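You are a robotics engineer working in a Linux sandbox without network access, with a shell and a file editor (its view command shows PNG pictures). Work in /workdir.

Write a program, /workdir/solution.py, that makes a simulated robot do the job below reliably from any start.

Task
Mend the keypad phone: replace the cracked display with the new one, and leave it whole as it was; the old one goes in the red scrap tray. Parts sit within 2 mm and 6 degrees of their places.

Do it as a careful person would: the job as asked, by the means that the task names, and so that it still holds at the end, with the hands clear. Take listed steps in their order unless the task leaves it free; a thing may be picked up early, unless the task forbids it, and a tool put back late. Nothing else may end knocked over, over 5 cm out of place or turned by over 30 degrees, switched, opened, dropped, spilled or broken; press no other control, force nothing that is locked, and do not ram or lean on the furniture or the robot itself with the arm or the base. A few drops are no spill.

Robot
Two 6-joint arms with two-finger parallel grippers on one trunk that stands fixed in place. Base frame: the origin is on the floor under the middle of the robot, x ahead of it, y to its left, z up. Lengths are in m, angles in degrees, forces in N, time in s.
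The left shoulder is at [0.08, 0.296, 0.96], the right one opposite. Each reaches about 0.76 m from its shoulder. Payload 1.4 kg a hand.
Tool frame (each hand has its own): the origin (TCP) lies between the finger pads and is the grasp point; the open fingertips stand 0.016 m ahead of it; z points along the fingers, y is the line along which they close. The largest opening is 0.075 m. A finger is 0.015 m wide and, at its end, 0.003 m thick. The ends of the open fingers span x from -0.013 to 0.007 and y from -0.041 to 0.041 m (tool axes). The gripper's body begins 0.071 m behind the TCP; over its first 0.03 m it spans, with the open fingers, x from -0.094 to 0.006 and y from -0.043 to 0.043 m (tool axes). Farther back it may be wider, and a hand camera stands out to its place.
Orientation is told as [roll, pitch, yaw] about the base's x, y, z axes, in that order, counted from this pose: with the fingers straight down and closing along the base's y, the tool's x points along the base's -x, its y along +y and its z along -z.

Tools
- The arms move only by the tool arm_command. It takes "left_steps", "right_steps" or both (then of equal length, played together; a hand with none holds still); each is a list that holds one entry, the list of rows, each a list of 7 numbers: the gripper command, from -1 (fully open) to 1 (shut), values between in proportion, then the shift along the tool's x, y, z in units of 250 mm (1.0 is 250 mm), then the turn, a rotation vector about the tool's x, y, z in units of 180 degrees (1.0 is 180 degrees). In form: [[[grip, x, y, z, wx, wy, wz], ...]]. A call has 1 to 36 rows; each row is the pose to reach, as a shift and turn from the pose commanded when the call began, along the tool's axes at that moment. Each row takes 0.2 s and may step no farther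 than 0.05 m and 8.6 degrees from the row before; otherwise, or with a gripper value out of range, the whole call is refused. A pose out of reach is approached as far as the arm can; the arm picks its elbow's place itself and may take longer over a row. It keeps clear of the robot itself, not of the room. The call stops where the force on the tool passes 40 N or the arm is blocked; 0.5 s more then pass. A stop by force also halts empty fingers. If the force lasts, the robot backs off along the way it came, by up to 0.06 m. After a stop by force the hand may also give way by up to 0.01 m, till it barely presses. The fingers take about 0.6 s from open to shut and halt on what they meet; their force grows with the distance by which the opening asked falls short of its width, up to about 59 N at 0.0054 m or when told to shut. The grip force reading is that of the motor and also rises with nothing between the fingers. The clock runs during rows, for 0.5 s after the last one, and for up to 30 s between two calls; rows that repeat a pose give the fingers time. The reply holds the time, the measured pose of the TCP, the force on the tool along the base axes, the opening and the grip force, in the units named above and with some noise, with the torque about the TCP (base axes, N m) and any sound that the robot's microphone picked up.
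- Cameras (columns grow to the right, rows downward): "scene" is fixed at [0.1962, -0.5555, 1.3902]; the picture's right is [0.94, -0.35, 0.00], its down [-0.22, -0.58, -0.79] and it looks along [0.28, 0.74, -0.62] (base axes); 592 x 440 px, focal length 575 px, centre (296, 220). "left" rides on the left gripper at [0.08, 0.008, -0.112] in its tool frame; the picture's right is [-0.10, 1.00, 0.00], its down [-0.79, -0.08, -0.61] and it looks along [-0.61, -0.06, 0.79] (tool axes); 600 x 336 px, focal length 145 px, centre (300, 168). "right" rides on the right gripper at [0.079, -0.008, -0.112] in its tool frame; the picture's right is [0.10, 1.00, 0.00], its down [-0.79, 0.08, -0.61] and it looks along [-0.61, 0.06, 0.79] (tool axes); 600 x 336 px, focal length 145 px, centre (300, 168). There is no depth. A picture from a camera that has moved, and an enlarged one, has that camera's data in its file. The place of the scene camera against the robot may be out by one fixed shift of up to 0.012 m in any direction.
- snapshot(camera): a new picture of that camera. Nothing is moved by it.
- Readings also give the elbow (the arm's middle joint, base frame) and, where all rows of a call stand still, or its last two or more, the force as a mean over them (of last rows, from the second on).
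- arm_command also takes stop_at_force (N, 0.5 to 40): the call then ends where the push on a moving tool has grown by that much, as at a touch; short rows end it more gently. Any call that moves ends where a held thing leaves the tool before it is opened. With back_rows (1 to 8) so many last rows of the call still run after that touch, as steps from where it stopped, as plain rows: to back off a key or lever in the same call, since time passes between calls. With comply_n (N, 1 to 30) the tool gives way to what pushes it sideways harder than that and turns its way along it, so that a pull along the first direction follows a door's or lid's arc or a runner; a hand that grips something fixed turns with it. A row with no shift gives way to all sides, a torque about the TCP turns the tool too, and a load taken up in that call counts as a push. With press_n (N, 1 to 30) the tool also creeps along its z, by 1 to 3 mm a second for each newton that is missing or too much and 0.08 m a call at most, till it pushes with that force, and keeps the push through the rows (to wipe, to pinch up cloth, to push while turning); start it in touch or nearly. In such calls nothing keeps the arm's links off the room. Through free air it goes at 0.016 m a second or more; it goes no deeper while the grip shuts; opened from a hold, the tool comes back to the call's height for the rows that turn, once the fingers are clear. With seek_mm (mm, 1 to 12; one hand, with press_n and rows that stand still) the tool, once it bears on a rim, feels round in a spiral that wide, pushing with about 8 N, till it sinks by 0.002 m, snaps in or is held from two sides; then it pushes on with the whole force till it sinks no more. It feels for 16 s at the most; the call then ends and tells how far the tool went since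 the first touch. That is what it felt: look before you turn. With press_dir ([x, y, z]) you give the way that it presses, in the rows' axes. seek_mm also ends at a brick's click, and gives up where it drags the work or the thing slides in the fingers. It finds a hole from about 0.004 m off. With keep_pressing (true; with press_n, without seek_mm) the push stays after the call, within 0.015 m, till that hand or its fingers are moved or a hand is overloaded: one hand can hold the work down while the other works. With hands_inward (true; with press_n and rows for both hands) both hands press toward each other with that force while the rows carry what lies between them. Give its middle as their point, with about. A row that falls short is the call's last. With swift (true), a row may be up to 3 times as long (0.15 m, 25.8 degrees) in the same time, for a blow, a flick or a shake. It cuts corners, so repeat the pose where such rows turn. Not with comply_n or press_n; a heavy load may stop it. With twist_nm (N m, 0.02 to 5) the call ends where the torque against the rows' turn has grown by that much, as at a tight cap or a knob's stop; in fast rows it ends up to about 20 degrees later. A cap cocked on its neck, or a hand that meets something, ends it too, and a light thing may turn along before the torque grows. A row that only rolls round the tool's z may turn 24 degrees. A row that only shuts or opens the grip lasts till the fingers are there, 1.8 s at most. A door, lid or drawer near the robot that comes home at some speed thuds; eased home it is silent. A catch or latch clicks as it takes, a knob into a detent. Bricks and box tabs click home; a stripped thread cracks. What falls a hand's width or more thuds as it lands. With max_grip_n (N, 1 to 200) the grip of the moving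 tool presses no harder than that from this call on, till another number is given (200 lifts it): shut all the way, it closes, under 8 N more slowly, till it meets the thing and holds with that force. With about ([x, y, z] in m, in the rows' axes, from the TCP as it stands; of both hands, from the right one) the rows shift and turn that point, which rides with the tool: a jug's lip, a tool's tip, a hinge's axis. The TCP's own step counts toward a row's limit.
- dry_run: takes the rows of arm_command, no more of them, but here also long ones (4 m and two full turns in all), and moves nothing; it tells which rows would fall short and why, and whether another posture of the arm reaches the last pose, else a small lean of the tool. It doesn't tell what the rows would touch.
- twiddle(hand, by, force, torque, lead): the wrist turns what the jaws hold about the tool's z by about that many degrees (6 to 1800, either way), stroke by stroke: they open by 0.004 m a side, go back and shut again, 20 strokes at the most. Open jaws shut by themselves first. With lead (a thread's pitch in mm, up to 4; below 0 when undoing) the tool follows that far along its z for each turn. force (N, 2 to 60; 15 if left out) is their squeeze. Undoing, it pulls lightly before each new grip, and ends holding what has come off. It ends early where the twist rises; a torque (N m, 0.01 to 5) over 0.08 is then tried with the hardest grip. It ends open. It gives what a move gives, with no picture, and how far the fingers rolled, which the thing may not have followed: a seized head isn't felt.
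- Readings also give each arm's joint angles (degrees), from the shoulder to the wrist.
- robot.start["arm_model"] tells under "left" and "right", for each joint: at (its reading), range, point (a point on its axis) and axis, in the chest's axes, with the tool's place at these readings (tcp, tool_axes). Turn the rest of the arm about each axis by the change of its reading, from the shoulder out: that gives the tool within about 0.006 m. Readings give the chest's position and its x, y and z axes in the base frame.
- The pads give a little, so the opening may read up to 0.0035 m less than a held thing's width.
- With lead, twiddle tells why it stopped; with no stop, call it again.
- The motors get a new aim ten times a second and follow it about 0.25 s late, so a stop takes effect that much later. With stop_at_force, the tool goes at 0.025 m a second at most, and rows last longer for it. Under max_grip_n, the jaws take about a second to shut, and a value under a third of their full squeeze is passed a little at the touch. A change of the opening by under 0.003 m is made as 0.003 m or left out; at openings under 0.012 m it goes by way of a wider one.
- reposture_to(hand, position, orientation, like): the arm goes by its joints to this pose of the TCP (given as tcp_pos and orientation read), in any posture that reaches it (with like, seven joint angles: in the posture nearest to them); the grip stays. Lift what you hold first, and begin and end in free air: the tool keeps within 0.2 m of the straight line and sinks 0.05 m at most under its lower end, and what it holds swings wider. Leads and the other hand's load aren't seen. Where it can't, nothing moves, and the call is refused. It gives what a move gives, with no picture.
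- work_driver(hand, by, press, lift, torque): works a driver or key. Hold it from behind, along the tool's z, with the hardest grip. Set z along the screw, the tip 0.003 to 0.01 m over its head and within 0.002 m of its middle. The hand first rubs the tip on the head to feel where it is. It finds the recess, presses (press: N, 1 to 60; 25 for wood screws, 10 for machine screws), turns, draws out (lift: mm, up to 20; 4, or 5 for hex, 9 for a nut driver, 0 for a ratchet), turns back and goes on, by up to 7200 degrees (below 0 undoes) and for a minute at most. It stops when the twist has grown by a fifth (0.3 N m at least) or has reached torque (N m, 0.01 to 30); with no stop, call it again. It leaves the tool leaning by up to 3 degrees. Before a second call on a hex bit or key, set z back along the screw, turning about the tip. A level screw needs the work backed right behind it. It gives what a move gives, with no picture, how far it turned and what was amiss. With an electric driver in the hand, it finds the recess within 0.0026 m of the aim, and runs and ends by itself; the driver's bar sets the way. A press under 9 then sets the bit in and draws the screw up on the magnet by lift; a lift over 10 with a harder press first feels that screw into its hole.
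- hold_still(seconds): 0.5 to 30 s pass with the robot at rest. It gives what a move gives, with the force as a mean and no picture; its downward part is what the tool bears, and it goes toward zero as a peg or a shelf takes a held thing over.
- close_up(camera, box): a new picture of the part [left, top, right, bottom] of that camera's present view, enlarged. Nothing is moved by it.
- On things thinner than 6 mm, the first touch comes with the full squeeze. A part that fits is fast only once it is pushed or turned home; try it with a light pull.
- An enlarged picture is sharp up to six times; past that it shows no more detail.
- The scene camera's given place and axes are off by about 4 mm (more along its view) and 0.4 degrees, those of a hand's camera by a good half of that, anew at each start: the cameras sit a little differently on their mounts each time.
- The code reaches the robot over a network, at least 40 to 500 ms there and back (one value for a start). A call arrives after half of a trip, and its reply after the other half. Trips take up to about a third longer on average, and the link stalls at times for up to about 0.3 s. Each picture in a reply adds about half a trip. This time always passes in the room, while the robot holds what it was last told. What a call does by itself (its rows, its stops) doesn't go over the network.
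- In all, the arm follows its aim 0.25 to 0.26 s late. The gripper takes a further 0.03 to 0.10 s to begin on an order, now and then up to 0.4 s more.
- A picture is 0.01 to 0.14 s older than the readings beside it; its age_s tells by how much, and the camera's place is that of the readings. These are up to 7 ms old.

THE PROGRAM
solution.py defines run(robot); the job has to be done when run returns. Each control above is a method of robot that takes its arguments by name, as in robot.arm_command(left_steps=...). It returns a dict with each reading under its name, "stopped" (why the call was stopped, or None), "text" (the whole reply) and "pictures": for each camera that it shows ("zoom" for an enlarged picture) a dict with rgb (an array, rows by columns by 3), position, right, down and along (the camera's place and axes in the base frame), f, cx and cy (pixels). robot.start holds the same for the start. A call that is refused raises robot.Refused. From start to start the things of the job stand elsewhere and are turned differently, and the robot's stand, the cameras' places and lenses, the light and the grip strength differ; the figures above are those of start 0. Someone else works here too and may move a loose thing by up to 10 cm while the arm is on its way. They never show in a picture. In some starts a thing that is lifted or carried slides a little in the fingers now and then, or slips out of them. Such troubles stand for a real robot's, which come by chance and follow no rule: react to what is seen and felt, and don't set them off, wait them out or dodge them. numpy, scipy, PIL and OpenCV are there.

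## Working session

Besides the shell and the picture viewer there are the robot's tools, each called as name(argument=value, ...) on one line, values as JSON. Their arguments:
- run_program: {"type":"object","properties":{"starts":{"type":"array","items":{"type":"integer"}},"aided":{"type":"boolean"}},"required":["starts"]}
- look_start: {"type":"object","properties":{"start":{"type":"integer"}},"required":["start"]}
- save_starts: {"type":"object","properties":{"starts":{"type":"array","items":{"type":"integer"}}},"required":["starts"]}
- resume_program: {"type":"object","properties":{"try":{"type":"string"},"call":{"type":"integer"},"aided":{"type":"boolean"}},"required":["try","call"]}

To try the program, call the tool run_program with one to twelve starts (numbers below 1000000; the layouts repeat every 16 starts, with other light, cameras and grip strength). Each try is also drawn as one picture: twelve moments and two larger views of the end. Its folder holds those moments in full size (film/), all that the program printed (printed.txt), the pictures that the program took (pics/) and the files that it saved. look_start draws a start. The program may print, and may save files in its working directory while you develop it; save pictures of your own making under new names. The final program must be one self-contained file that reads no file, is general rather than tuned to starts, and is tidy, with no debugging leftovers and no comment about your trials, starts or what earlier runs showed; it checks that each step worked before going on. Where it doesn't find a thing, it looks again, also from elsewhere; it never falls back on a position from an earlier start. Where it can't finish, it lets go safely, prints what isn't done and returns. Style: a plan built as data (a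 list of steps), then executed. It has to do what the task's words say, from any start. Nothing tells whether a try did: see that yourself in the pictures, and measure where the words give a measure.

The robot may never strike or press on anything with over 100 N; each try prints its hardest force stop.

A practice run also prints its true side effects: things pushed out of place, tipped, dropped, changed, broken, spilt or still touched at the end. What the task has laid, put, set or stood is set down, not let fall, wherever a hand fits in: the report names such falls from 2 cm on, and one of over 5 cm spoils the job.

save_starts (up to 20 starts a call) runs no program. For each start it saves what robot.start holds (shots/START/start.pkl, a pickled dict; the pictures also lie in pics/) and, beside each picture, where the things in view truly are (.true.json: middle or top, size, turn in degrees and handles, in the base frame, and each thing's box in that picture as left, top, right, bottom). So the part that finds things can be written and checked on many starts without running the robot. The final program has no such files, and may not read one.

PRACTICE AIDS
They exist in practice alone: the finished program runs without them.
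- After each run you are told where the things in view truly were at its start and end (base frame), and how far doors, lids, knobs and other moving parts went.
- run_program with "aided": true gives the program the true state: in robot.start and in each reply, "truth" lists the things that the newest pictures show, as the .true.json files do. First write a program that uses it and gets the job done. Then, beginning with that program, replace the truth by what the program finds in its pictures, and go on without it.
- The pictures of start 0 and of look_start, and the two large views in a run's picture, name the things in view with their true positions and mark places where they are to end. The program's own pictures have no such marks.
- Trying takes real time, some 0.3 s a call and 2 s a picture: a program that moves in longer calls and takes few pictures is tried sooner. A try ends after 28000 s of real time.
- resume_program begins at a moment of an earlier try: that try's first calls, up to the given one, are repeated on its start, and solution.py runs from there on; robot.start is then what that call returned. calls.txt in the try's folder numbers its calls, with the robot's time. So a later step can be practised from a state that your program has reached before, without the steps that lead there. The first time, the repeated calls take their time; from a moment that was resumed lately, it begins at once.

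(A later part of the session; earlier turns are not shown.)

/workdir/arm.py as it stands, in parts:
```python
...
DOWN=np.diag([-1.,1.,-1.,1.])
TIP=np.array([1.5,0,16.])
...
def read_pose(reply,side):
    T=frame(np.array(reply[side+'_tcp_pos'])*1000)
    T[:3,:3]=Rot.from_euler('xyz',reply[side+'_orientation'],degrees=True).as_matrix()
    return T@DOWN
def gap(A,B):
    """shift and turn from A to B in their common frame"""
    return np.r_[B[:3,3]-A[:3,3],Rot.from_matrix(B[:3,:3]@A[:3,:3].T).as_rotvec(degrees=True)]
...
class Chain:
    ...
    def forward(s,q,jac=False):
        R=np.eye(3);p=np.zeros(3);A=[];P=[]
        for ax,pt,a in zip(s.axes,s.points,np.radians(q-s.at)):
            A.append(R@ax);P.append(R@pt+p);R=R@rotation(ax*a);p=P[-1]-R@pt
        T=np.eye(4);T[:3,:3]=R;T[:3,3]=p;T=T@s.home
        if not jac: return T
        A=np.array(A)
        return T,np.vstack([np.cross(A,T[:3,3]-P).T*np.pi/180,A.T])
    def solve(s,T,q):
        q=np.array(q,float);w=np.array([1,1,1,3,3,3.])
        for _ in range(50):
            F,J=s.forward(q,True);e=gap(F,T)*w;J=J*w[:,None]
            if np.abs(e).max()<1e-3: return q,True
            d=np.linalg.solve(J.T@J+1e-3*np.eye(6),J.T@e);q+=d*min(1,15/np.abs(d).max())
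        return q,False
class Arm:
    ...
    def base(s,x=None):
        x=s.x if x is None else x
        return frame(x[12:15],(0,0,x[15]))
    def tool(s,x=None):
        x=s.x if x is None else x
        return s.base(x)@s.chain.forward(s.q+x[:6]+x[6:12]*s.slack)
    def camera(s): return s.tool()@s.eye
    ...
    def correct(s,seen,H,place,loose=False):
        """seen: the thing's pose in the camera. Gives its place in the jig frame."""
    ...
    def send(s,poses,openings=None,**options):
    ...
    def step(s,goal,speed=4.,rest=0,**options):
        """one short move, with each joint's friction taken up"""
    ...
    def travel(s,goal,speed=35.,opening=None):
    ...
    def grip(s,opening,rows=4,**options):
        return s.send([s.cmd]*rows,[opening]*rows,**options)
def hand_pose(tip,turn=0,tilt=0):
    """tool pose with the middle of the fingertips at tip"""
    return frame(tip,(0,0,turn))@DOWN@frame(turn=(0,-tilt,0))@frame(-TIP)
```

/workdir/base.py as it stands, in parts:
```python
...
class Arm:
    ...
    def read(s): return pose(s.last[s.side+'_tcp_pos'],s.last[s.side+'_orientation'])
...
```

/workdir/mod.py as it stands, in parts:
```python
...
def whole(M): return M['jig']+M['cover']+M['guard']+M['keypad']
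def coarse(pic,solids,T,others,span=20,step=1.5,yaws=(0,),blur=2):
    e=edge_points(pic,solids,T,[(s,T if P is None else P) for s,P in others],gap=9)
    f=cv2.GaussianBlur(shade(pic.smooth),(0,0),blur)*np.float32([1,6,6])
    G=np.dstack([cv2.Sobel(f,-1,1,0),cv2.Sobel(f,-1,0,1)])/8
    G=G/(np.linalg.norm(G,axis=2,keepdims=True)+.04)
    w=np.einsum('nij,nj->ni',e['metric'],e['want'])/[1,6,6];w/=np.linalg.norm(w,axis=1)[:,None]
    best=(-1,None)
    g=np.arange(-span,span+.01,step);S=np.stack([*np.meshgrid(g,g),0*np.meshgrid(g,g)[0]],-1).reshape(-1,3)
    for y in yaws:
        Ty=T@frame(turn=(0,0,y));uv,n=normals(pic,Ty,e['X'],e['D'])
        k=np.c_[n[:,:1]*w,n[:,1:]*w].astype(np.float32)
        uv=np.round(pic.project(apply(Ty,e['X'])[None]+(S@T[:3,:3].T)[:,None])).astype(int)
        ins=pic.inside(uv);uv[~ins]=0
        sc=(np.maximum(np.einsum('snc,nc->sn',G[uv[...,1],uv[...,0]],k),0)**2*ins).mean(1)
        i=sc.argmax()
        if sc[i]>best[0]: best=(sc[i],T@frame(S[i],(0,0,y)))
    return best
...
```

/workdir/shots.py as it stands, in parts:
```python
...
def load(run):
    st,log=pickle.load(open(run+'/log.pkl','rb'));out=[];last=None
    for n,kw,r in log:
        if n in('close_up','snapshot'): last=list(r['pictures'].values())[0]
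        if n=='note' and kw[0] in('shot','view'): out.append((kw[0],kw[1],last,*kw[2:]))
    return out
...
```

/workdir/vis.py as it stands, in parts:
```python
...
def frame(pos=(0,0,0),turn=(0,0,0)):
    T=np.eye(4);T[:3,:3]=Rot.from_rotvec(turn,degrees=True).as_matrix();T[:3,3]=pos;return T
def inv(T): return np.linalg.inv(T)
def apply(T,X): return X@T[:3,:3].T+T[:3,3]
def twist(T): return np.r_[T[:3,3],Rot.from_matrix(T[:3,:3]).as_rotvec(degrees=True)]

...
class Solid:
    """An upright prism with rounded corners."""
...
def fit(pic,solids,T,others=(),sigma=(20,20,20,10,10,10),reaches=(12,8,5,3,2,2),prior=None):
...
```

View /workdir/m.png

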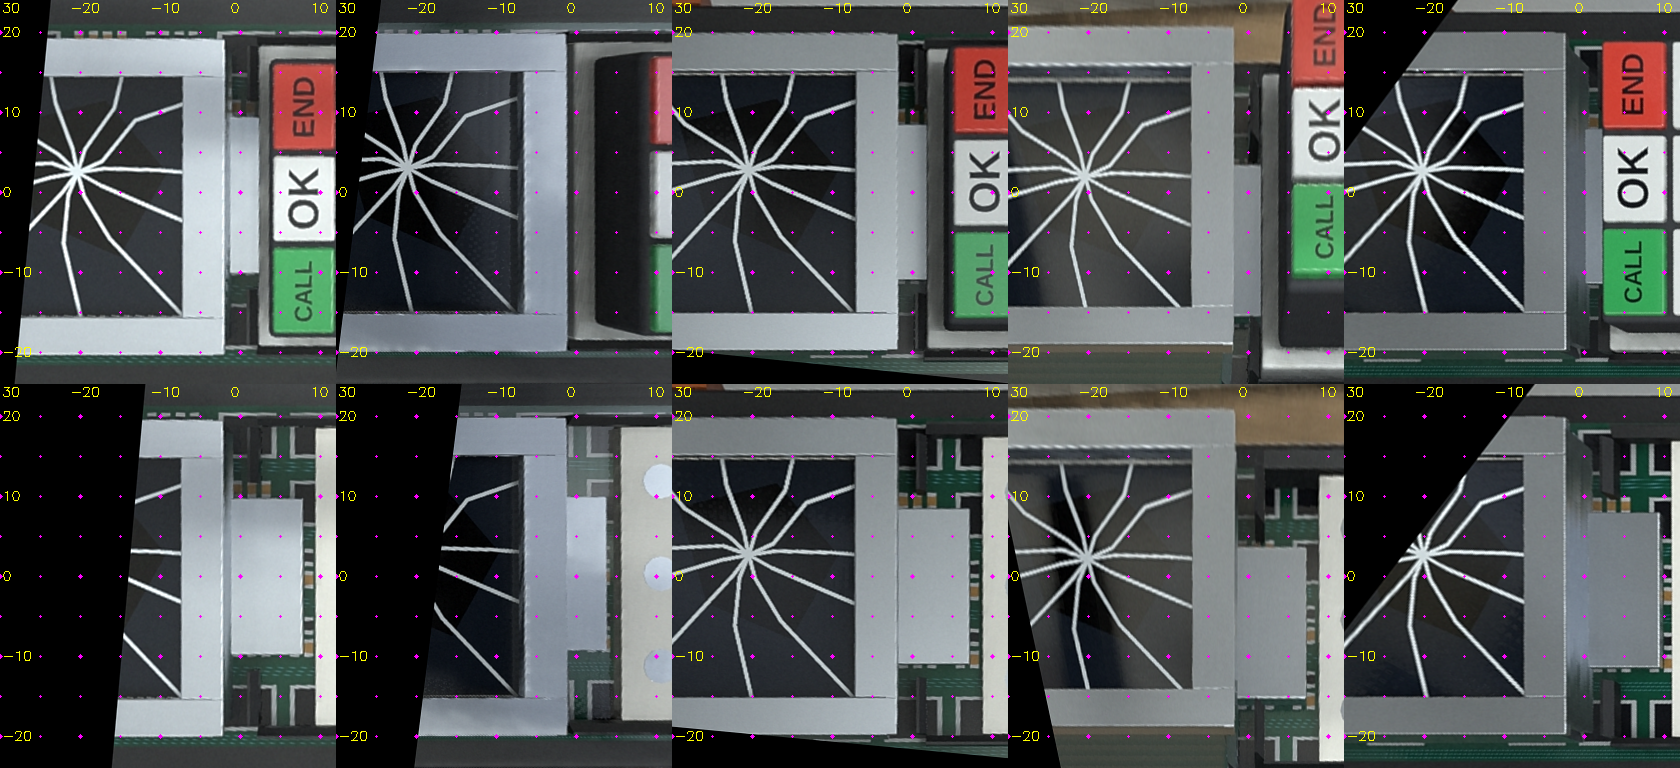

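```bash
cd /workdir
python3 - <<'E'
m=open('mod.py').read()
a=m.index("def coarse(");b=m.index("F0=dict")
open('search.py','w').write(m[a:b])
E
cat > models.py <<'E'
SIDES=(-1,1)
TABLE=[Solid(-900,900,-900,900,-5,0,'table',edges='')]
def jig_model():
    solids=[Solid(-88,88,-43,43,0,8,'plate',6,edges='t'),Solid(-55,55,-16,16,8,20.6,'unknown',edges=''),
        Solid(-65,65,-26,26,20.6,29,'black',7),Solid(-30,30,-41.5,-34,8,8.05,'unknown',edges=''),
        Solid(-60.2,60.2,-22.15,22.15,28,29.02,'pcb',edges='t'),Solid(9.1,48.2,-19.1,19.1,29,30.6,'ivory',edges='t'),
        Solid(-58.6,-51.6,-7.4,7.4,29,32.6,'plate',side='unknown',edges='t'),
        Solid(48.3,49.6,-19.3,19.3,29,32.1,'black',top=(49.4,49.6,-19.3,19.3),edges='tb')]
    for s in SIDES:
        solids+=[Solid(s*28,s*40,t*27.6,t*33.5,8,23.8,'orange') for t in SIDES]
        solids+=[Solid(s*67,s*72.5,-13,13,8,23.8,'orange'),
            Solid(-43.35,-4.65,s*16.85,s*18,29,30.8,'ivory',top=(-43.35,-4.65,s*17.25,s*18),edges='tb'),
            Solid(s*19.35-24,s*20.5-24,-16.85,16.85,29,30.8,'ivory',top=(s*19.75-24,s*20.5-24,-16.85,16.85),edges='tb'),
            Solid(1.7,48.3,s*19.3,s*20.6,29,32.1,'black',top=(1.7,48.3,s*20.4,s*20.6),edges='tb')]
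    return solids
def display_model():
    return [Solid(-19,19,-16.5,16.5,0,5,'ivory'),Solid(-17.5,17.5,-15,15,4.9,5.02,'glass',edges='t')]
def retainer_model():
    solids=[Solid(22,31,-10,10,0,1.5,'metal',edges='t')]
    for s in SIDES:
        solids+=[Solid(-22,22,s*15,s*19.5,5.8,6.8,'metal',edges='t'),Solid(s*16.9,s*22,-15,15,5.8,6.8,'metal',edges='t'),
            Solid(-22,22,s*18.5,s*19.5,0,5.8,'unknown',edges=''),Solid(s*21,s*22,-19.5,19.5,0,5.8,'unknown',edges='')]
    return solids
def keypad_model():
    solids=[Solid(-23,23,-19,19,0,1.6,'flange'),Solid(-21,21,-17,17,1.6,9.2,'black')]
    xs=np.linspace(-20.85,20.85,6);ys=np.linspace(-16.72,16.72,4)
    for i in range(5):
        for j in range(3):
            colour={(0,0):'green',(0,2):'red'}.get((i,j),'white')
            solids.append(Solid(xs[i]+.45,xs[i+1]-.45,ys[j]+.45,ys[j+1]-.45,9.2,9.22,colour,edges='t'))
    return solids
def cover_model():
    low,high=6.7,8.3
    solids=[Solid(-6.5,2.8,-26,26,low,high,'blue',top=(-6.5,2.8,-25,25))]
    for s,end,r in((-1,-42.5,[0,7,7,0]),(1,47.3,[7,0,0,7])):
        solids+=[Solid(end+s*2,s*65,-26,26,0,low,'blue',r),Solid(end,s*65,-26,26,low,high,'blue',r,top=(end,s*64,-25,25)),
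            Solid(-44.5,49.3,s*24,s*26,0,low,'blue')]
        for x0,x1,y in((-42.5,-6.5,15.5),(2.8,47.3,17.75)):
            solids.append(Solid(x0,x1,s*y,s*26,low,high,'blue',top=(x0,x1,s*y,s*25)))
    return solids
def guard_model():
    return [Solid(-4.45,4.45,-28.95,28.95,11.6,13.8,'yellow')]+[Solid(-4.5,4.5,s*26.3,s*28.95,0,11.6,'yellow') for s in SIDES]
def finger_model(width):
    sections=[(16,7,-4,0,2.75),(1.8,7,-16.9,0,5.26),(-11.5,7.1,-24.4,0,7.55),(-45,7.2,-44.5,.3,21.4)]
    solids=[];h=width/2+.05
    for s in SIDES:
        for a,b in zip(sections[:-1],sections[1:]):
            solids.append(Solid(b[2],b[1],s*(h+b[3]),s*(h+b[4]),b[0],a[0],'finger',top=(a[2],a[1],s*(h+a[3]),s*(h+a[4])),edges='tv'))
    return solids
JIG=jig_model()
def corners(solids): return np.vstack([s.corners for s in solids])
E
cat > job.py <<'E'
class Part:
    def __init__(s,name,solids,seat,width,hold,rim,snaps=False):
        s.name=name;s.solids=solids;s.seat=frame(seat);s.pose=s.seat.copy();s.width=width;s.hold=hold;s.rim=rim;s.snaps=snaps
        s.corners=corners(solids);s.grasp=None
def make_parts():
    return {p.name:p for p in[
        Part('guard1',guard_model(),(-53,0,26.3),58,4,11,True),Part('guard2',guard_model(),(53,0,26.3),58,4,11,True),
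        Part('cover',cover_model(),(0,0,29),52,2.5,4,True),Part('keypad',keypad_model(),(25,0,30.6),34,4.5,2),
        Part('retainer',retainer_model(),(-24,0,29),39,2.5,5,True),Part('old',display_model(),(-24,0,29),33,2.8,2)]}
class Bench:
    def __init__(s,robot,arms):
        s.robot=robot;s.left,s.right=arms;s.parts=make_parts();s.held=None
    def scene(s,arm,without=None):
        view=inv(arm.camera())
        things=[(TABLE,view),(finger_model(arm.width),inv(arm.eye))]
        if without is not JIG: things.append((JIG,view))
        for p in s.parts.values():
            if p is not without: things.append((p.solids,inv(arm.eye)@p.grasp if p is s.held else view@p.pose))
        return things
    def calibrate(s,arm):
        pic=arm.look(apply(inv(arm.eye),np.array([[7,-45,18],[7,45,18],[0,0,-15.]])),(5,5))
        back=[([Solid(-5000,5000,-5000,5000,1000,1001,'table',edges='')],np.eye(4))]
        T,q,H,e=fit(pic,finger_model(arm.width),inv(arm.eye),back,sigma=(3,3,3,.1,.1,.1),reaches=(24,24,16,12,8,5,3,2));arm.eye=inv(T)
        return q
    def see_jig(s,arm,pic,wide=False):
        T=inv(arm.camera());others=s.scene(arm,JIG)
        if wide:
            solids=JIG+[moved(x,p.pose) for p in s.parts.values() for x in p.solids];others=others[:2]
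            T=coarse(pic,solids,T,others,span=30,step=2,yaws=(-6,-4,-2,0,2,4,6),blur=3)[1]
            T,q,H,e=fit(pic,solids,T,others,reaches=(12,12,8,8,5,3,2,2))
        else: T,q,H,e=fit(pic,JIG,T,others,sigma=(3,3,3,1.5,1.5,1.5),reaches=(8,5,3,2,2))
        s.robot.note(('fit','jig',T,q,e,inv(arm.camera())))
        if q>.5: arm.correct(T,H,np.eye(4))
        return q
    def see_held(s,arm,pic):
        p=s.held
        T,q,H,e=fit(pic,p.solids,inv(arm.eye)@p.grasp,s.scene(arm,p),sigma=(1,.3,1,.3,1,.3),reaches=(8,5,3,2,2))
        s.robot.note(('fit','held '+p.name,T,q,e,inv(arm.eye)@p.grasp))
        if q>.4: p.grasp=arm.eye@T
        return q
    def look(s,arm,part,zoom=(3,3.5)):
        view=inv(arm.camera());points=apply(view@part.seat,part.corners)
        pic=arm.look(points,zoom)
        s.q=[s.see_jig(arm,pic)]
        if s.held: s.q.append(s.see_held(arm,pic));part.pose=arm.tool()@part.grasp
        return gap(part.seat,part.pose)
def moved(solid,T):
    import copy
    m=copy.copy(solid);m.corners=apply(T,solid.corners);m.edges=apply(T,solid.edges);m.planes=solid.planes@inv(T)
    return m
E
cat > dev.py <<'E'
import pickle,time
np.set_printoptions(suppress=True,linewidth=200,precision=2)
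class Log:
    def __init__(s,robot): s.r=robot;s.start=robot.start;s.log=[];s.Refused=robot.Refused
    def __getattr__(s,n):
        f=getattr(s.r,n)
        def g(**kw):
            r=f(**kw);s.log.append((n,kw,r));return r
        return g
    def note(s,x): s.log.append(('note',x,None))
    def save(s): pickle.dump((s.start,s.log),open('log.pkl','wb'))
def truth(rep,name): return [t for t in rep['truth'] if t['name']==name]
def setup(robot):
    c=truth(robot.start,'keypad phone body')[0]['centre'];B=inv(frame((c[0]*1000,c[1]*1000,740),(0,0,-90)))
    return [Arm(robot,s,[*B[:3,3],90]) for s in('left','right')]
def tipgap(a,G): return gap(G@frame(TIP),a.tool()@frame(TIP))
def relax(a): a.send([a.chain.forward(a.q+[0,0,-.2,0,0,0])])
def heard(a): return ' '.join(l for l in a.reply['text'].split('\n') if 'heard' in l)
def F(v): return ' '.join(f'{x:5.1f}' for x in np.atleast_1d(v))
E
cat > mk.sh <<'E'
#!/bin/bash
cat vis.py search.py models.py arm.py job.py dev.py $1 > solution.py
E
cat > e6.py <<'E'
def descend(B,a,G,p,tol=1.):
    a.travel(frame((0,0,20))@G,speed=10);B.look(a,p)
    for k in range(7):
        a.step(G,speed=2);relax(a);B.look(a,p)
        if np.abs(tipgap(a,G)[:3]).max()<tol: break
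def pull(B,a,p):
    C=a.cmd.copy();z=a.tool()[2,3]
    for h in range(8,90,6):
        a.send([frame((0,0,h))@C]*2)
        if a.tool()[2,3]-z>5 or a.reply['stopped']: break
def hover(B,a,p,h,n=4,tol=.8):
    for k in range(n):
        a.step(frame((0,0,h))@p.seat@inv(p.grasp),speed=2);e=B.look(a,p)
        if np.abs(e[:2]).max()<tol and abs(e[2]-h)<1.5: break
    return e,k
def run(robot):
    robot=Log(robot);L,R=setup(robot);B=Bench(robot,(L,R))
    R.travel(R.base()@frame((300,-330,900))@DOWN)
    L.travel(hand_pose((-20,-60,150),0,0));print(B.calibrate(L))
    L.travel(hand_pose((0,0,100),0,0));print(B.see_jig(L,L.look(apply(inv(L.camera()),corners(JIG))),wide=True))
    park=dict(guard1=(100,-100),guard2=(135,-100),cover=(0,-100),keypad=(-135,0),retainer=(-200,0),old=(-260,0))
    rng=np.random.default_rng(0)
    try:
      for name,p in B.parts.items():
        w=min(75,p.width+18);G=p.seat@hand_pose((0,0,p.hold));L.travel(frame((0,0,50))@G,opening=w);B.look(L,p)
        descend(B,L,G,p)
        L.grip(0,rows=6,max_grip_n=30);B.look(L,p);p.grasp=inv(L.tool())@p.seat;B.held=p
        print(name,'grip',F(L.width),F(tipgap(L,G)),'| seen',F(B.look(L,p)),F(B.look(L,p)),np.round(B.q,2))
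        pull(B,L,p)
        for trial in range(0 if name=='guard2' else 3):
            L.travel(frame((*rng.uniform(-20,20,2),45))@G);L.travel(frame((0,0,p.rim+14))@G,speed=10);B.look(L,p)
            e,k=hover(B,L,p,p.rim+2.5);g0=p.grasp.copy();print(' hover',k,F(e),np.round(B.q,2))
            down=[float(v) for v in L.cmd[:3,:3].T@[0,0,-1]]
            t0=L.reply['clock'];opt=dict(press_n=20 if p.snaps else 8,press_dir=down)
            if trial<2: opt['seek_mm']=3
            L.send([L.cmd]*(3 if trial<2 else 15),**opt)
            print('   ',L.reply['stopped'],heard(L),F(L.reply['clock']-t0),F(L.force))
            if trial==0: print(L.reply['text'][:900] if name=='guard1' else '')
            L.cmd=read_pose(L.reply,'left');L.qc=L.q.copy()
            print('  after',F(B.look(L,p)),'slip',F(twist(inv(g0)@p.grasp)),np.round(B.q,2))
            relax(L);pull(B,L,p)
        if name=='old': break
        L.travel(frame((0,0,50))@G)
        P=frame((*park[name],0))@inv(p.grasp)
        L.travel(frame((0,0,70))@P);L.travel(frame((0,0,15))@P,speed=10);L.step(P,speed=2);relax(L)
        p.pose=frame((*park[name],0));B.held=None
        L.grip(w);L.travel(frame((0,0,20))@P,speed=10);L.travel(frame((0,0,70))@P)
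    finally: robot.save()
E
./mk.sh e6.py && python3 -c "import solution"
```

```text
(no output)
```

run_program(starts=[2], aided=true)

```text
start 2: the program crashed; ended at 319 s after 252 calls; force stops 1, the hardest at 40 N; side effects: none; picture: runs/023_start2/film.png
truly, at the start (base frame, m): new display middle [0.278, 0.222, 0.755], turned -68.0 degrees; keypad middle [0.4, 0.06, 0.775], turned -90.0 degrees; keypad phone body middle [0.4, 0.085, 0.766], turned -90.0 degrees; blue front cover middle [0.4, 0.085, 0.774], turned -90.0 degrees; yellow guard middle [0.4, 0.138, 0.773], turned -90.0 degrees; yellow guard middle [0.4, 0.032, 0.773], turned -90.0 degrees; cracked display middle [0.4, 0.109, 0.771], turned -90.0 degrees; red scrap tray inside top [0.42, -0.215, 0.744], turned -90.0 degrees; display rest board middle [0.278, 0.222, 0.746], turned -72.0 degrees; red scrap tray middle [0.42, -0.215, 0.751], turned -90.0 degrees; phone repair leaflet middle [0.578, 0.081, 0.873], turned -87.0 degrees
truly, at the end (base frame, m): new display middle [0.278, 0.222, 0.755], turned -68.0 degrees; keypad middle [0.274, -0.091, 0.755], turned -91.0 degrees; keypad phone body middle [0.274, -0.066, 0.746], turned -91.0 degrees; steel retainer middle [0.274, -0.047, 0.752], turned -91.0 degrees; blue front cover middle [0.274, -0.066, 0.754], turned -91.0 degrees; yellow guard middle [0.274, -0.013, 0.753], turned -90.0 degrees; yellow guard middle [0.273, -0.119, 0.753], turned -91.0 degrees; cracked display middle [0.274, -0.042, 0.751], turned -91.0 degrees; red scrap tray inside top [0.42, -0.215, 0.744], turned -90.0 degrees; phone repair leaflet middle [0.578, 0.081, 0.873], turned -87.0 degrees; display rest board middle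 [0.278, 0.222, 0.746], turned -72.0 degrees; red scrap tray middle [0.42, -0.215, 0.751], turned -90.0 degrees; aluminium plunger middle [0.296, -0.541, 0.781], turned -90.0 degrees; aluminium plunger middle [0.352, -0.541, 0.781], turned -90.0 degrees; green cartridge middle [0.408, -0.541, 0.789], turned -90.0 degrees; aluminium plunger middle [0.296, -0.593, 0.781], turned -90.0 degrees
, [0.0, 1.0, 0.0], [0.0001, 0.0, 1.0]]
he
  after   0.3   0.0  -0.6  -0.2   0.1   0.4 slip   0.1   0.0  -0.1  -0.0   0.1   0.0 [0.97 1.  ]
 hover 3  -0.4   0.4  13.1   0.0   0.1   0.0 [0.82 0.87]
    None   19.3  -2.3   0.5  10.4
  after   2.7   6.9  -0.3   3.6  -1.4   0.9 slip   0.0   0.0  -0.0  -0.0   0.1   0.0 [0.76 0.9 ]
 hover 3   0.1  -1.8  10.9  -0.3  -0.3  -0.3 [0.84 0.91]
    None    3.8  -4.1   0.3  18.1
  after   3.8   4.5  -0.2   2.2  -0.6   0.1 slip  -0.0   0.0  -0.0  -0.0   0.0   0.0 [0.74 0.91]
guard2 grip   0.0   3.1   2.8   0.6   0.7  -0.7  -0.1 | seen   0.0   0.0  -0.0   0.0  -0.0   0.0   0.1   0.0   0.0   0.0   0.0   0.0 [1. 0.]
cover grip   0.0   1.3   0.1  -1.2   0.1  -0.4   0.0 | seen  -0.0  -0.0   0.0  -0.0   0.0   0.0  -0.0  -0.0   0.0  -0.0   0.0   0.0 [0.99 0.01]
 hover 1  -0.2  -0.1   6.1  -0.0  -0.0  -0.0 [0.99 0.  ]
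    None   19.5  -4.3  -0.8  10.8

  after   2.8   7.5  -9.0   2.4  -0.8  -0.2 slip  -0.0  -0.0   0.0   0.0  -0.0  -0.0 [0.55 0.  ]
 hover 3  -0.7  -0.8   3.6  -0.3   0.3  -0.2 [0.99 0.  ]
    None   19.5  -4.7  -0.9  10.4
  after   2.5   5.4 -10.3   1.0  -0.2  -0.3 slip  -0.0  -0.0   0.0   0.0  -0.0  -0.0 [0.47 0.  ]
 hover 3  -1.8  -5.9   3.6  -1.0   0.3  -0.1 [0.72 0.  ]
    None    4.0  -4.0   1.7  18.1
  after   1.5  -2.8 -11.6   0.5  -0.1   0.0 slip  -0.0  -0.0   0.0   0.0  -0.0  -0.0 [0.47 0.  ]
Traceback (most recent call last):
  File "solution.py", line 431, in run
    descend(B,L,G,p)
    ~~~~~~~^^^^^^^^^
  File "solution.py", line 409, in descend
    a.step(G,speed=2);relax(a);B.look(a,p)
                      ~~~~~^^^
  File "solution.py", line 403, in relax
    def relax(a): a.send([a.chain.forward(a.q+[0,0,-.2,0,0,0])])
                  ~~~~~~^^^^^^^^^^^^^^^^^^^^^^^^^^^^^^^^^^^^^^^^
  File "solution.py", line 307, in send
    s.take(s.robot.arm_command(**{s.side+'_steps':[rows]},**options))
           ~~~~~~~~~~~~~~~~~~~^^^^^^^^^^^^^^^^^^^^^^^^^^^^^^^^^^^^^^
  File "solution.py", line 394, in g
    r=f(**kw);s.log.append((n,kw,r));return r
Refused: row 1 steps farther than a row can; nothing moved
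```

```bash
cd /workdir && head -30 runs/023_start2/printed.txt | cut -c1-400; cat lg.py; python3 - <<'E'
import pickle,numpy as np
st,log=pickle.load(open('/workdir/runs/023_start2/log.pkl','rb'))
k=0
for n,kw,r in log:
    if n=='note': continue
    k+=1
    if n=='arm_command' and k<110 and k>14:
        tr={t['name']:t['centre'] for t in r.get('truth',[]) if 'centre' in t}
        print(k,round(r['clock'],1),r['left_tcp_pos'],r['left_force'],r['left_grip_width'],tr.get('keypad phone body'),[l for l in r['text'].split('\n') if 'heard' in l or 'seek' in l or 'felt' in l],r['stopped'] or '',*[x for x in kw if 'steps' not in x])
E
```

```text
0.7169811320754716
0.9163090128755365
guard1 grip  57.4   0.4   0.0  -0.2  -0.0  -0.0   0.1 | seen   0.1  -0.0  -0.2  -0.0   0.2   0.1   0.1  -0.0  -0.4  -0.1   0.3   0.1 [0.98 1.  ]
 hover 0   0.6  -0.2  13.0  -0.1  -0.2   0.3 [0.97 0.94]
    stopped in row 3 (left hand): it sank and bears again, or is held from two sides; the commanded pose is now the measured one heard: snap   4.5  -0.2   0.5  -1.2
clock: 43.2
left_tcp_pos: [0.3997, 0.1289, 0.7867]
left_orientation: [1.9, -1.8, -91.0]
left_force: [-0.2, 0.5, -1.2]
left_mean force: [-1.28, -0.3, 7.41]
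left_moment: [0.15, 0.02, 0.04]
left_grip_width: 0.0574
left_grip_force: 27.2
left_joint angles: [32.2, 37.6, 0.0, 100.1, 39.7, 89.5, -58.8]
left_elbow: [0.2129, 0.2039, 1.1689]
right_tcp_pos: [0.2984, -0.3331, 0.9019]
right_orientation: [-0.9, -0.3, 0.0]
right_force: [0.5, 0.5, 1.3]
right_mean force: [1.44, 0.11, 0.19]
right_moment: [0.0, 0.02, 0.0]
right_grip_width: 0.0749
right_grip_force: 0.0
right_joint angles: [-6.2, 5.2, 0.0, 117.2, 57.2, 90.8, -6.2]
right_elbow: [0.1039, -0.3049, 1.223]
left joints allow a turn about the tool's z of: [50.0, -180.0]
the left tool went since the first touch: [-0.0002, 0.0005, -0.001]
chest position: [0.0001, 0.0001, 0.9599]
chest axes: [[1.0, 0.0, -0.0001], [0.0, 1.0, 0.0], [0.0001, 0.0, 1.0]]
he
  after   0.3   0.0  -0.6  -0.2   0.1   0.4 slip   0.1   0.0  -0.1  -0.0   0.1   0.0 [0.97 1.  ]
import pickle,sys,numpy as np
np.set_printoptions(suppress=True,linewidth=200,precision=3)
st,log=pickle.load(open(sys.argv[1]+'/log.pkl','rb'))
a,b=int(sys.argv[2]),int(sys.argv[3]);i=0
for n,kw,r in log:
    if n=='note': continue
    i+=1
    if a<=i<=b and n!='close_up':
        s='left' if 'left_steps' in kw or kw.get('hand')=='left' else 'right'
        rows=kw.get(s+'_steps',[[[0]*7]])[0]
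        print(i,n,len(rows),np.array(rows[-1])*[1,250,250,250,180,180,180],{k:v for k,v in kw.items() if 'steps' not in k},'|',r[s+'_tcp_pos'],r[s+'_orientation'],r[s+'_joint angles'],r[s+'_force'],r[s+'_grip_width'],r['stopped'],r['text'].split('\n')[0][:200] if not r['text'].startswith('clock') else '')
16 18.6 [0.3967, 0.1282, 0.7863] [-0.2, 0.3, -0.7] 0.0749 [0.4, 0.085, 0.766] [] 
17 19.4 [0.397, 0.1282, 0.7861] [0.2, 0.2, 0.5] 0.0749 [0.4, 0.085, 0.766] [] 
19 20.8 [0.4005, 0.1286, 0.788] [-1.3, 1.3, -0.6] 0.0749 [0.4, 0.085, 0.766] [] 
20 21.7 [0.4005, 0.1269, 0.7881] [-1.2, 0.0, 0.7] 0.0749 [0.4, 0.085, 0.766] [] 
22 23.1 [0.397, 0.1305, 0.7864] [0.6, -1.7, 0.3] 0.0749 [0.4, 0.085, 0.766] [] 
23 23.9 [0.3972, 0.1302, 0.7865] [2.6, -1.6, -1.9] 0.0749 [0.4, 0.085, 0.766] [] 
25 25.3 [0.4006, 0.1278, 0.7874] [0.8, -0.4, 0.2] 0.0749 [0.4, 0.085, 0.766] [] 
26 26.0 [0.4003, 0.1269, 0.7873] [1.8, -0.8, 0.2] 0.0749 [0.4, 0.085, 0.766] [] 
28 27.4 [0.3992, 0.1295, 0.7867] [-1.9, 0.5, 1.2] 0.0749 [0.4, 0.085, 0.766] [] 
29 28.2 [0.3988, 0.1288, 0.7868] [-3.0, 1.1, 0.2] 0.0749 [0.4, 0.085, 0.766] [] 
31 31.0 [0.3996, 0.1288, 0.7871] [-0.5, 0.5, 1.1] 0.0574 [0.4, 0.085, 0.766] []  max_grip_n
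35 32.7 [0.3987, 0.129, 0.7877] [-1.0, 0.7, -3.8] 0.0574 [0.4, 0.085, 0.766] [] 
36 33.7 [0.3986, 0.1293, 0.7923] [0.5, 0.4, -2.1] 0.0574 [0.4, 0.085, 0.766] ['heard: pop'] 
37 34.7 [0.3892, 0.1227, 0.8323] [-0.6, 1.1, -2.3] 0.0574 [0.4, 0.085, 0.766] [] 
38 36.2 [0.4019, 0.1279, 0.8137] [-1.4, 0.3, 1.1] 0.0574 [0.4, 0.085, 0.766] [] 
40 38.7 [0.3998, 0.1291, 0.8] [-1.5, 0.2, 0.6] 0.0574 [0.4, 0.085, 0.766] [] 
42 43.2 [0.3997, 0.1289, 0.7867] [-0.2, 0.5, -1.2] 0.0574 [0.4, 0.085, 0.766] ['heard: snap'] stopped in row 3 (left hand): it sank and bears again, or is held from two sides; the commanded pose is now the measured one press_n press_dir seek_mm
44 44.3 [0.3998, 0.1285, 0.7866] [-1.5, 0.6, 1.0] 0.0574 [0.4, 0.085, 0.766] [] 
45 45.2 [0.4, 0.1289, 0.7875] [0.1, -0.8, -3.4] 0.0574 [0.4, 0.085, 0.766] [] 
46 46.2 [0.399, 0.129, 0.7878] [0.6, -1.1, -3.9] 0.0574 [0.4, 0.085, 0.766] [] 
47 47.2 [0.3989, 0.1292, 0.7882] [-0.7, -0.1, -8.4] 0.0574 [0.4, 0.085, 0.766] [] 
48 48.1 [0.399, 0.1292, 0.7886] [0.3, 0.4, -10.8] 0.0574 [0.4, 0.085, 0.766] [] 
49 49.1 [0.3992, 0.1294, 0.7893] [1.3, 0.5, -13.3] 0.0574 [0.4, 0.085, 0.766] [] 
50 50.1 [0.3989, 0.129, 0.8161] [-1.3, 0.8, -0.9] 0.0574 [0.399, 0.085, 0.794] ['heard: pop'] 
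51 51.0 [0.3774, 0.1473, 0.829] [3.0, -3.2, -1.8] 0.0574 [0.376, 0.102, 0.807] [] 
52 52.8 [0.3961, 0.1323, 0.8064] [-2.5, 2.4, -1.1] 0.0574 [0.396, 0.09, 0.785] [] 
54 54.6 [0.3974, 0.1292, 0.796] [-0.1, -0.2, -0.5] 0.0574 [0.398, 0.087, 0.775] [] 
56 56.3 [0.3981, 0.1291, 0.7994] [4.2, -1.3, -2.6] 0.0574 [0.398, 0.087, 0.777] [] 
58 57.7 [0.4002, 0.1302, 0.8002] [0.8, -1.5, -1.2] 0.0574 [0.399, 0.086, 0.778] [] 
60 59.2 [0.4007, 0.1308, 0.8018] [1.2, -0.7, -2.6] 0.0574 [0.4, 0.086, 0.78] [] 
62 78.5 [0.405, 0.1272, 0.7879] [-2.3, 0.5, 10.4] 0.0574 [0.407, 0.083, 0.769] []  press_n press_dir seek_mm
64 79.6 [0.4051, 0.1276, 0.788] [-0.7, -0.4, 8.2] 0.0574 [0.407, 0.083, 0.769] [] 
65 80.5 [0.4051, 0.1272, 0.7887] [-0.6, -0.6, 4.2] 0.0574 [0.407, 0.083, 0.769] [] 
66 81.5 [0.4048, 0.1273, 0.7891] [-1.1, -0.4, 2.0] 0.0574 [0.407, 0.083, 0.769] [] 
67 82.5 [0.4013, 0.1299, 0.7894] [-1.4, -0.1, -1.2] 0.0574 [0.403, 0.086, 0.769] [] 
68 83.5 [0.3996, 0.1307, 0.7902] [0.4, -0.9, -1.1] 0.0574 [0.401, 0.086, 0.77] [] 
69 84.4 [0.3939, 0.1339, 0.7922] [-0.4, -0.4, -2.5] 0.0574 [0.394, 0.09, 0.771] [] 
70 85.4 [0.3927, 0.1348, 0.7987] [-0.4, -0.6, -2.8] 0.0574 [0.393, 0.09, 0.777] [] 
71 86.5 [0.4067, 0.1239, 0.8131] [-5.5, 3.9, -0.9] 0.0574 [0.408, 0.081, 0.791] [] 
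72 87.7 [0.3919, 0.1341, 0.7969] [5.2, -3.6, -2.1] 0.0574 [0.391, 0.091, 0.774] [] 
74 90.0 [0.3886, 0.136, 0.791] [-0.1, -0.3, 0.0] 0.0574 [0.387, 0.092, 0.77] [] 
76 92.8 [0.3929, 0.1325, 0.7916] [0.1, 0.3, -2.0] 0.0574 [0.392, 0.089, 0.77] [] 
78 95.3 [0.3964, 0.1308, 0.7956] [0.0, -0.4, -3.1] 0.0574 [0.396, 0.087, 0.775] [] 
80 97.1 [0.3978, 0.1295, 0.8] [0.3, 1.0, -2.3] 0.0574 [0.398, 0.086, 0.779] [] 
82 100.9 [0.4035, 0.126, 0.7869] [-4.1, 0.3, 18.1] 0.0574 [0.404, 0.082, 0.769] []  press_n press_dir
84 102.0 [0.4035, 0.126, 0.7869] [-5.1, 1.7, 17.4] 0.0574 [0.404, 0.082, 0.769] [] 
85 102.9 [0.4038, 0.1261, 0.7873] [-4.0, 1.2, 14.6] 0.0574 [0.404, 0.082, 0.769] [] 
86 103.9 [0.404, 0.1262, 0.7878] [-4.0, 1.1, 12.1] 0.0574 [0.404, 0.082, 0.769] [] 
87 104.9 [0.404, 0.1263, 0.7885] [-2.1, -0.1, 8.5] 0.0574 [0.404, 0.082, 0.769] [] 
88 105.8 [0.4041, 0.1263, 0.7888] [-2.5, -0.1, 5.9] 0.0574 [0.404, 0.082, 0.769] [] 
89 106.8 [0.404, 0.1261, 0.7893] [-0.7, 0.0, 2.7] 0.0574 [0.404, 0.082, 0.769] [] 
90 107.8 [0.404, 0.1264, 0.7899] [-0.7, -0.1, 0.6] 0.0574 [0.404, 0.082, 0.77] [] 
91 108.8 [0.4008, 0.1285, 0.7908] [-1.8, 0.8, -1.6] 0.0574 [0.401, 0.084, 0.77] [] 
92 109.7 [0.3994, 0.1294, 0.7921] [1.1, -0.2, -2.8] 0.0574 [0.399, 0.085, 0.77] [] 
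93 110.7 [0.3985, 0.1302, 0.7972] [-0.2, -0.4, -3.3] 0.0574 [0.398, 0.086, 0.776] [] 
94 111.7 [0.4029, 0.1269, 0.8181] [-2.0, 2.0, -2.0] 0.0574 [0.403, 0.083, 0.796] [] 
95 113.8 [0.2984, -0.0263, 0.8042] [-2.9, 5.6, -0.3] 0.0574 [0.304, -0.065, 0.781] [] 
96 116.0 [0.2998, -0.0264, 0.7675] [-1.2, 1.8, 10.4] 0.0574 [0.304, -0.065, 0.746] [] 
97 117.6 [0.3, -0.0267, 0.7664] [-3.5, 4.6, 17.6] 0.0574 [0.304, -0.065, 0.746] [] 
98 118.4 [0.3001, -0.0267, 0.7668] [-0.4, 0.4, 15.4] 0.0574 [0.304, -0.066, 0.746] [] 
99 119.2 [0.301, -0.0289, 0.7621] [0.2, 0.5, -0.3] 0.0749 [0.304, -0.065, 0.746] [] stopped in row 1 (left hand): the force on the tool passed its limit at 40 N (the readings are from after the stop); the commanded pose is now the measured one
100 121.2 [0.3064, -0.033, 0.7986] [2.0, -3.8, -1.6] 0.0749 [0.304, -0.065, 0.746] [] 
101 122.2 [0.305, -0.0326, 0.8507] [-0.6, 0.9, -1.9] 0.0749 [0.304, -0.065, 0.746] [] 
102 123.8 [0.4036, 0.0207, 0.8439] [-3.3, 1.4, -0.3] 0.0749 [0.304, -0.065, 0.746] [] 
104 125.5 [0.4039, 0.016, 0.8134] [0.7, -0.1, -0.1] 0.0749 [0.304, -0.065, 0.746] [] 
106 129.2 [0.4046, 0.0145, 0.7941] [1.0, 0.0, 1.3] 0.0749 [0.304, -0.065, 0.746] [] 
107 129.9 [0.4066, 0.0152, 0.7942] [-2.4, 2.0, 1.0] 0.0749 [0.304, -0.065, 0.746] [] 
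109 132.1 [0.3976, 0.0198, 0.7878] [0.2, -0.2, 1.1] 0.0749 [0.304, -0.065, 0.746] [] 
```

```bash
cd /workdir
cat > reach2.py <<'E'
import pickle,glob,json
exec(open('vis.py').read());exec(open('arm.py').read())
lay=[(.5,.135),(.4,.085),(.4,.035),(.5,.035),(.45,-.015),(.45,.085),(.45,.035),(.55,.135),(.45,-.065)]
st=pickle.load(open('shots/0/start.pkl','rb'))
C={s:Chain(st,s) for s in('left','right')}
print(C['left'].limits.T)
def need(side,c,x,turn,z=32,up=(0,35)):
    ch=C[side];B=frame((c[0]*1000,c[1]*1000,740),(0,0,-90))
    for tilt in (0,5,10,15,20,25,30,35,40):
      for sg in (1,-1):
        ok=True
        for h in up:
            T=B@hand_pose((x,0,z+h),turn,sg*tilt)
            p=T[:3,3];j1=np.degrees(np.arctan2(p[1]-ch.points[0][1],p[0]-ch.points[0][0]))
            good=False
            for j6 in(-70,70):
                q0=np.array([-j1,60,70,50,90,j6])
                q,o=ch.solve(T,q0)
                if o and (q>ch.limits[:,0]+3).all() and (q<ch.limits[:,1]-3).all() and q[2]>ELB: good=True;qq=q;break
            ok&=good
            if not ok: break
        if ok: return f'{sg*tilt:3d}({qq[2]:3.0f})'
    return '   -    '
import sys
ELB=float(sys.argv[1])
for c in lay:
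    print(c)
    for side,turn in(('left',0),('left',180),('right',180),('right',0),('left',90),('left',-90)):
        print('   ',f'{side:5s}{turn:4d}',*[need(side,c,x,turn) for x in(-53,-24,0,25,53)])
E
python3 reach2.py 45
```

```text
[[-148.  -88.    2.  -88.    2. -118.]
 [ 173.  118.  175.   88.  178.  118.]]
(0.5, 0.135)
    left    0   0( 68)   0( 63)   0( 57)   0( 50)   5( 48)
    left  180   0( 78)   0( 76)   0( 73)   0( 70)   0( 66)
    right 180    -        -        -        -      40( 52)
    right   0    -        -        -        -        -    
    left   90   0( 51)   0( 46)   5( 55)   5( 49)  10( 55)
    left  -90    -        -        -        -        -    
(0.4, 0.085)
    left    0   0( 95)   0( 90)   0( 84)   0( 78)   0( 70)
    left  180   0(107)   0(104)  -5(104) -15(107) -35(115)
    right 180  25( 49)  20( 51)  15( 51)  10( 52)   5( 55)
    right   0    -        -        -        -        -    
    left   90   0( 88)   0( 84)   0( 79)   0( 74)   0( 67)
    left  -90    -        -        -        -        -    
(0.4, 0.035)
    left    0   0( 85)   0( 78)   0( 71)   0( 63)   0( 51)
    left  180  -5(104) -15(107) -30(113)    -        -    
    right 180  15( 50)  10( 53)   5( 53)   0( 55)   0( 66)
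    right   0    -        -        -        -        -    
    left   90   0( 80)   0( 74)   0( 68)   0( 61)   0( 50)
    left  -90    -        -        -        -        -    
(0.5, 0.035)
    left    0   5( 50)  10( 48)  15( 48)  20( 47)  25( 46)
    left  180   0( 67)   0( 61)  -5( 61) -20( 71)    -    
    right 180  40( 50)  35( 51)  30( 50)  25( 49)  20( 50)
    right   0    -        -        -        -     -15( 68)
    left   90  10( 56)  10( 48)  15( 53)  20( 56)  25( 57)
    left  -90    -        -        -        -        -    
(0.45, -0.015)
    left    0   0( 52)   5( 49)  10( 48)  15( 47)  20( 45)
    left  180 -15( 90) -40(101)    -        -        -    
    right 180  15( 48)  10( 51)   5( 51)   0( 53)   0( 63)
    right   0    -        -     -30( 96) -15( 90)  -5( 87)
    left   90   5( 56)   5( 45)  10( 48)  15( 49)  20( 47)
    left  -90    -        -        -        -        -    
(0.45, 0.085)
    left    0   0( 79)   0( 73)   0( 67)   0( 60)   0( 49)
    left  180   0( 92)   0( 89)   0( 86)  -5( 86) -20( 92)
    right 180  35( 47)  30( 49)  25( 49)  20( 49)  15( 51)
    right   0    -        -        -        -        -    
    left   90   0( 69)   0( 64)   0( 59)   0( 52)   5( 54)
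    left  -90    -        -        -        -        -    
(0.45, 0.035)
    left    0   0( 68)   0( 60)   0( 51)   5( 49)  10( 47)
    left  180   0( 86)  -5( 85) -15( 89) -35( 98)    -    
    right 180  25( 47)  20( 49)  15( 49)  10( 50)   5( 53)
    right   0    -        -        -        -     -25( 94)
    left   90   0( 59)   0( 51)   5( 55)   5( 46)  10( 47)
    left  -90    -        -        -        -        -    
(0.55, 0.135)
    left    0  10( 47)  15( 46)  20( 46)  25( 47)  30( 47)
    left  180   0( 53)   0( 50)   0( 47)  -5( 47) -10( 47)
    right 180    -        -        -        -        -    
    right   0    -        -        -        -        -    
    left   90  10( 47)  15( 57)  15( 52)  15( 46)  20( 53)
    left  -90    -        -        -        -        -    
(0.45, -0.065)
    left    0  10( 49)  15( 47)  20( 47)  25( 46)  35( 56)
    left  180    -        -        -        -        -    
    right 180   5( 50)   0( 53)   0( 62)   0( 69)   0( 75)
    right   0 -30( 96) -15( 90)  -5( 86)   0( 86)   0( 90)
    left   90  10( 49)  15( 48)  20( 48)  25( 46)  35( 52)
    left  -90    -        -        -        -        -    
```

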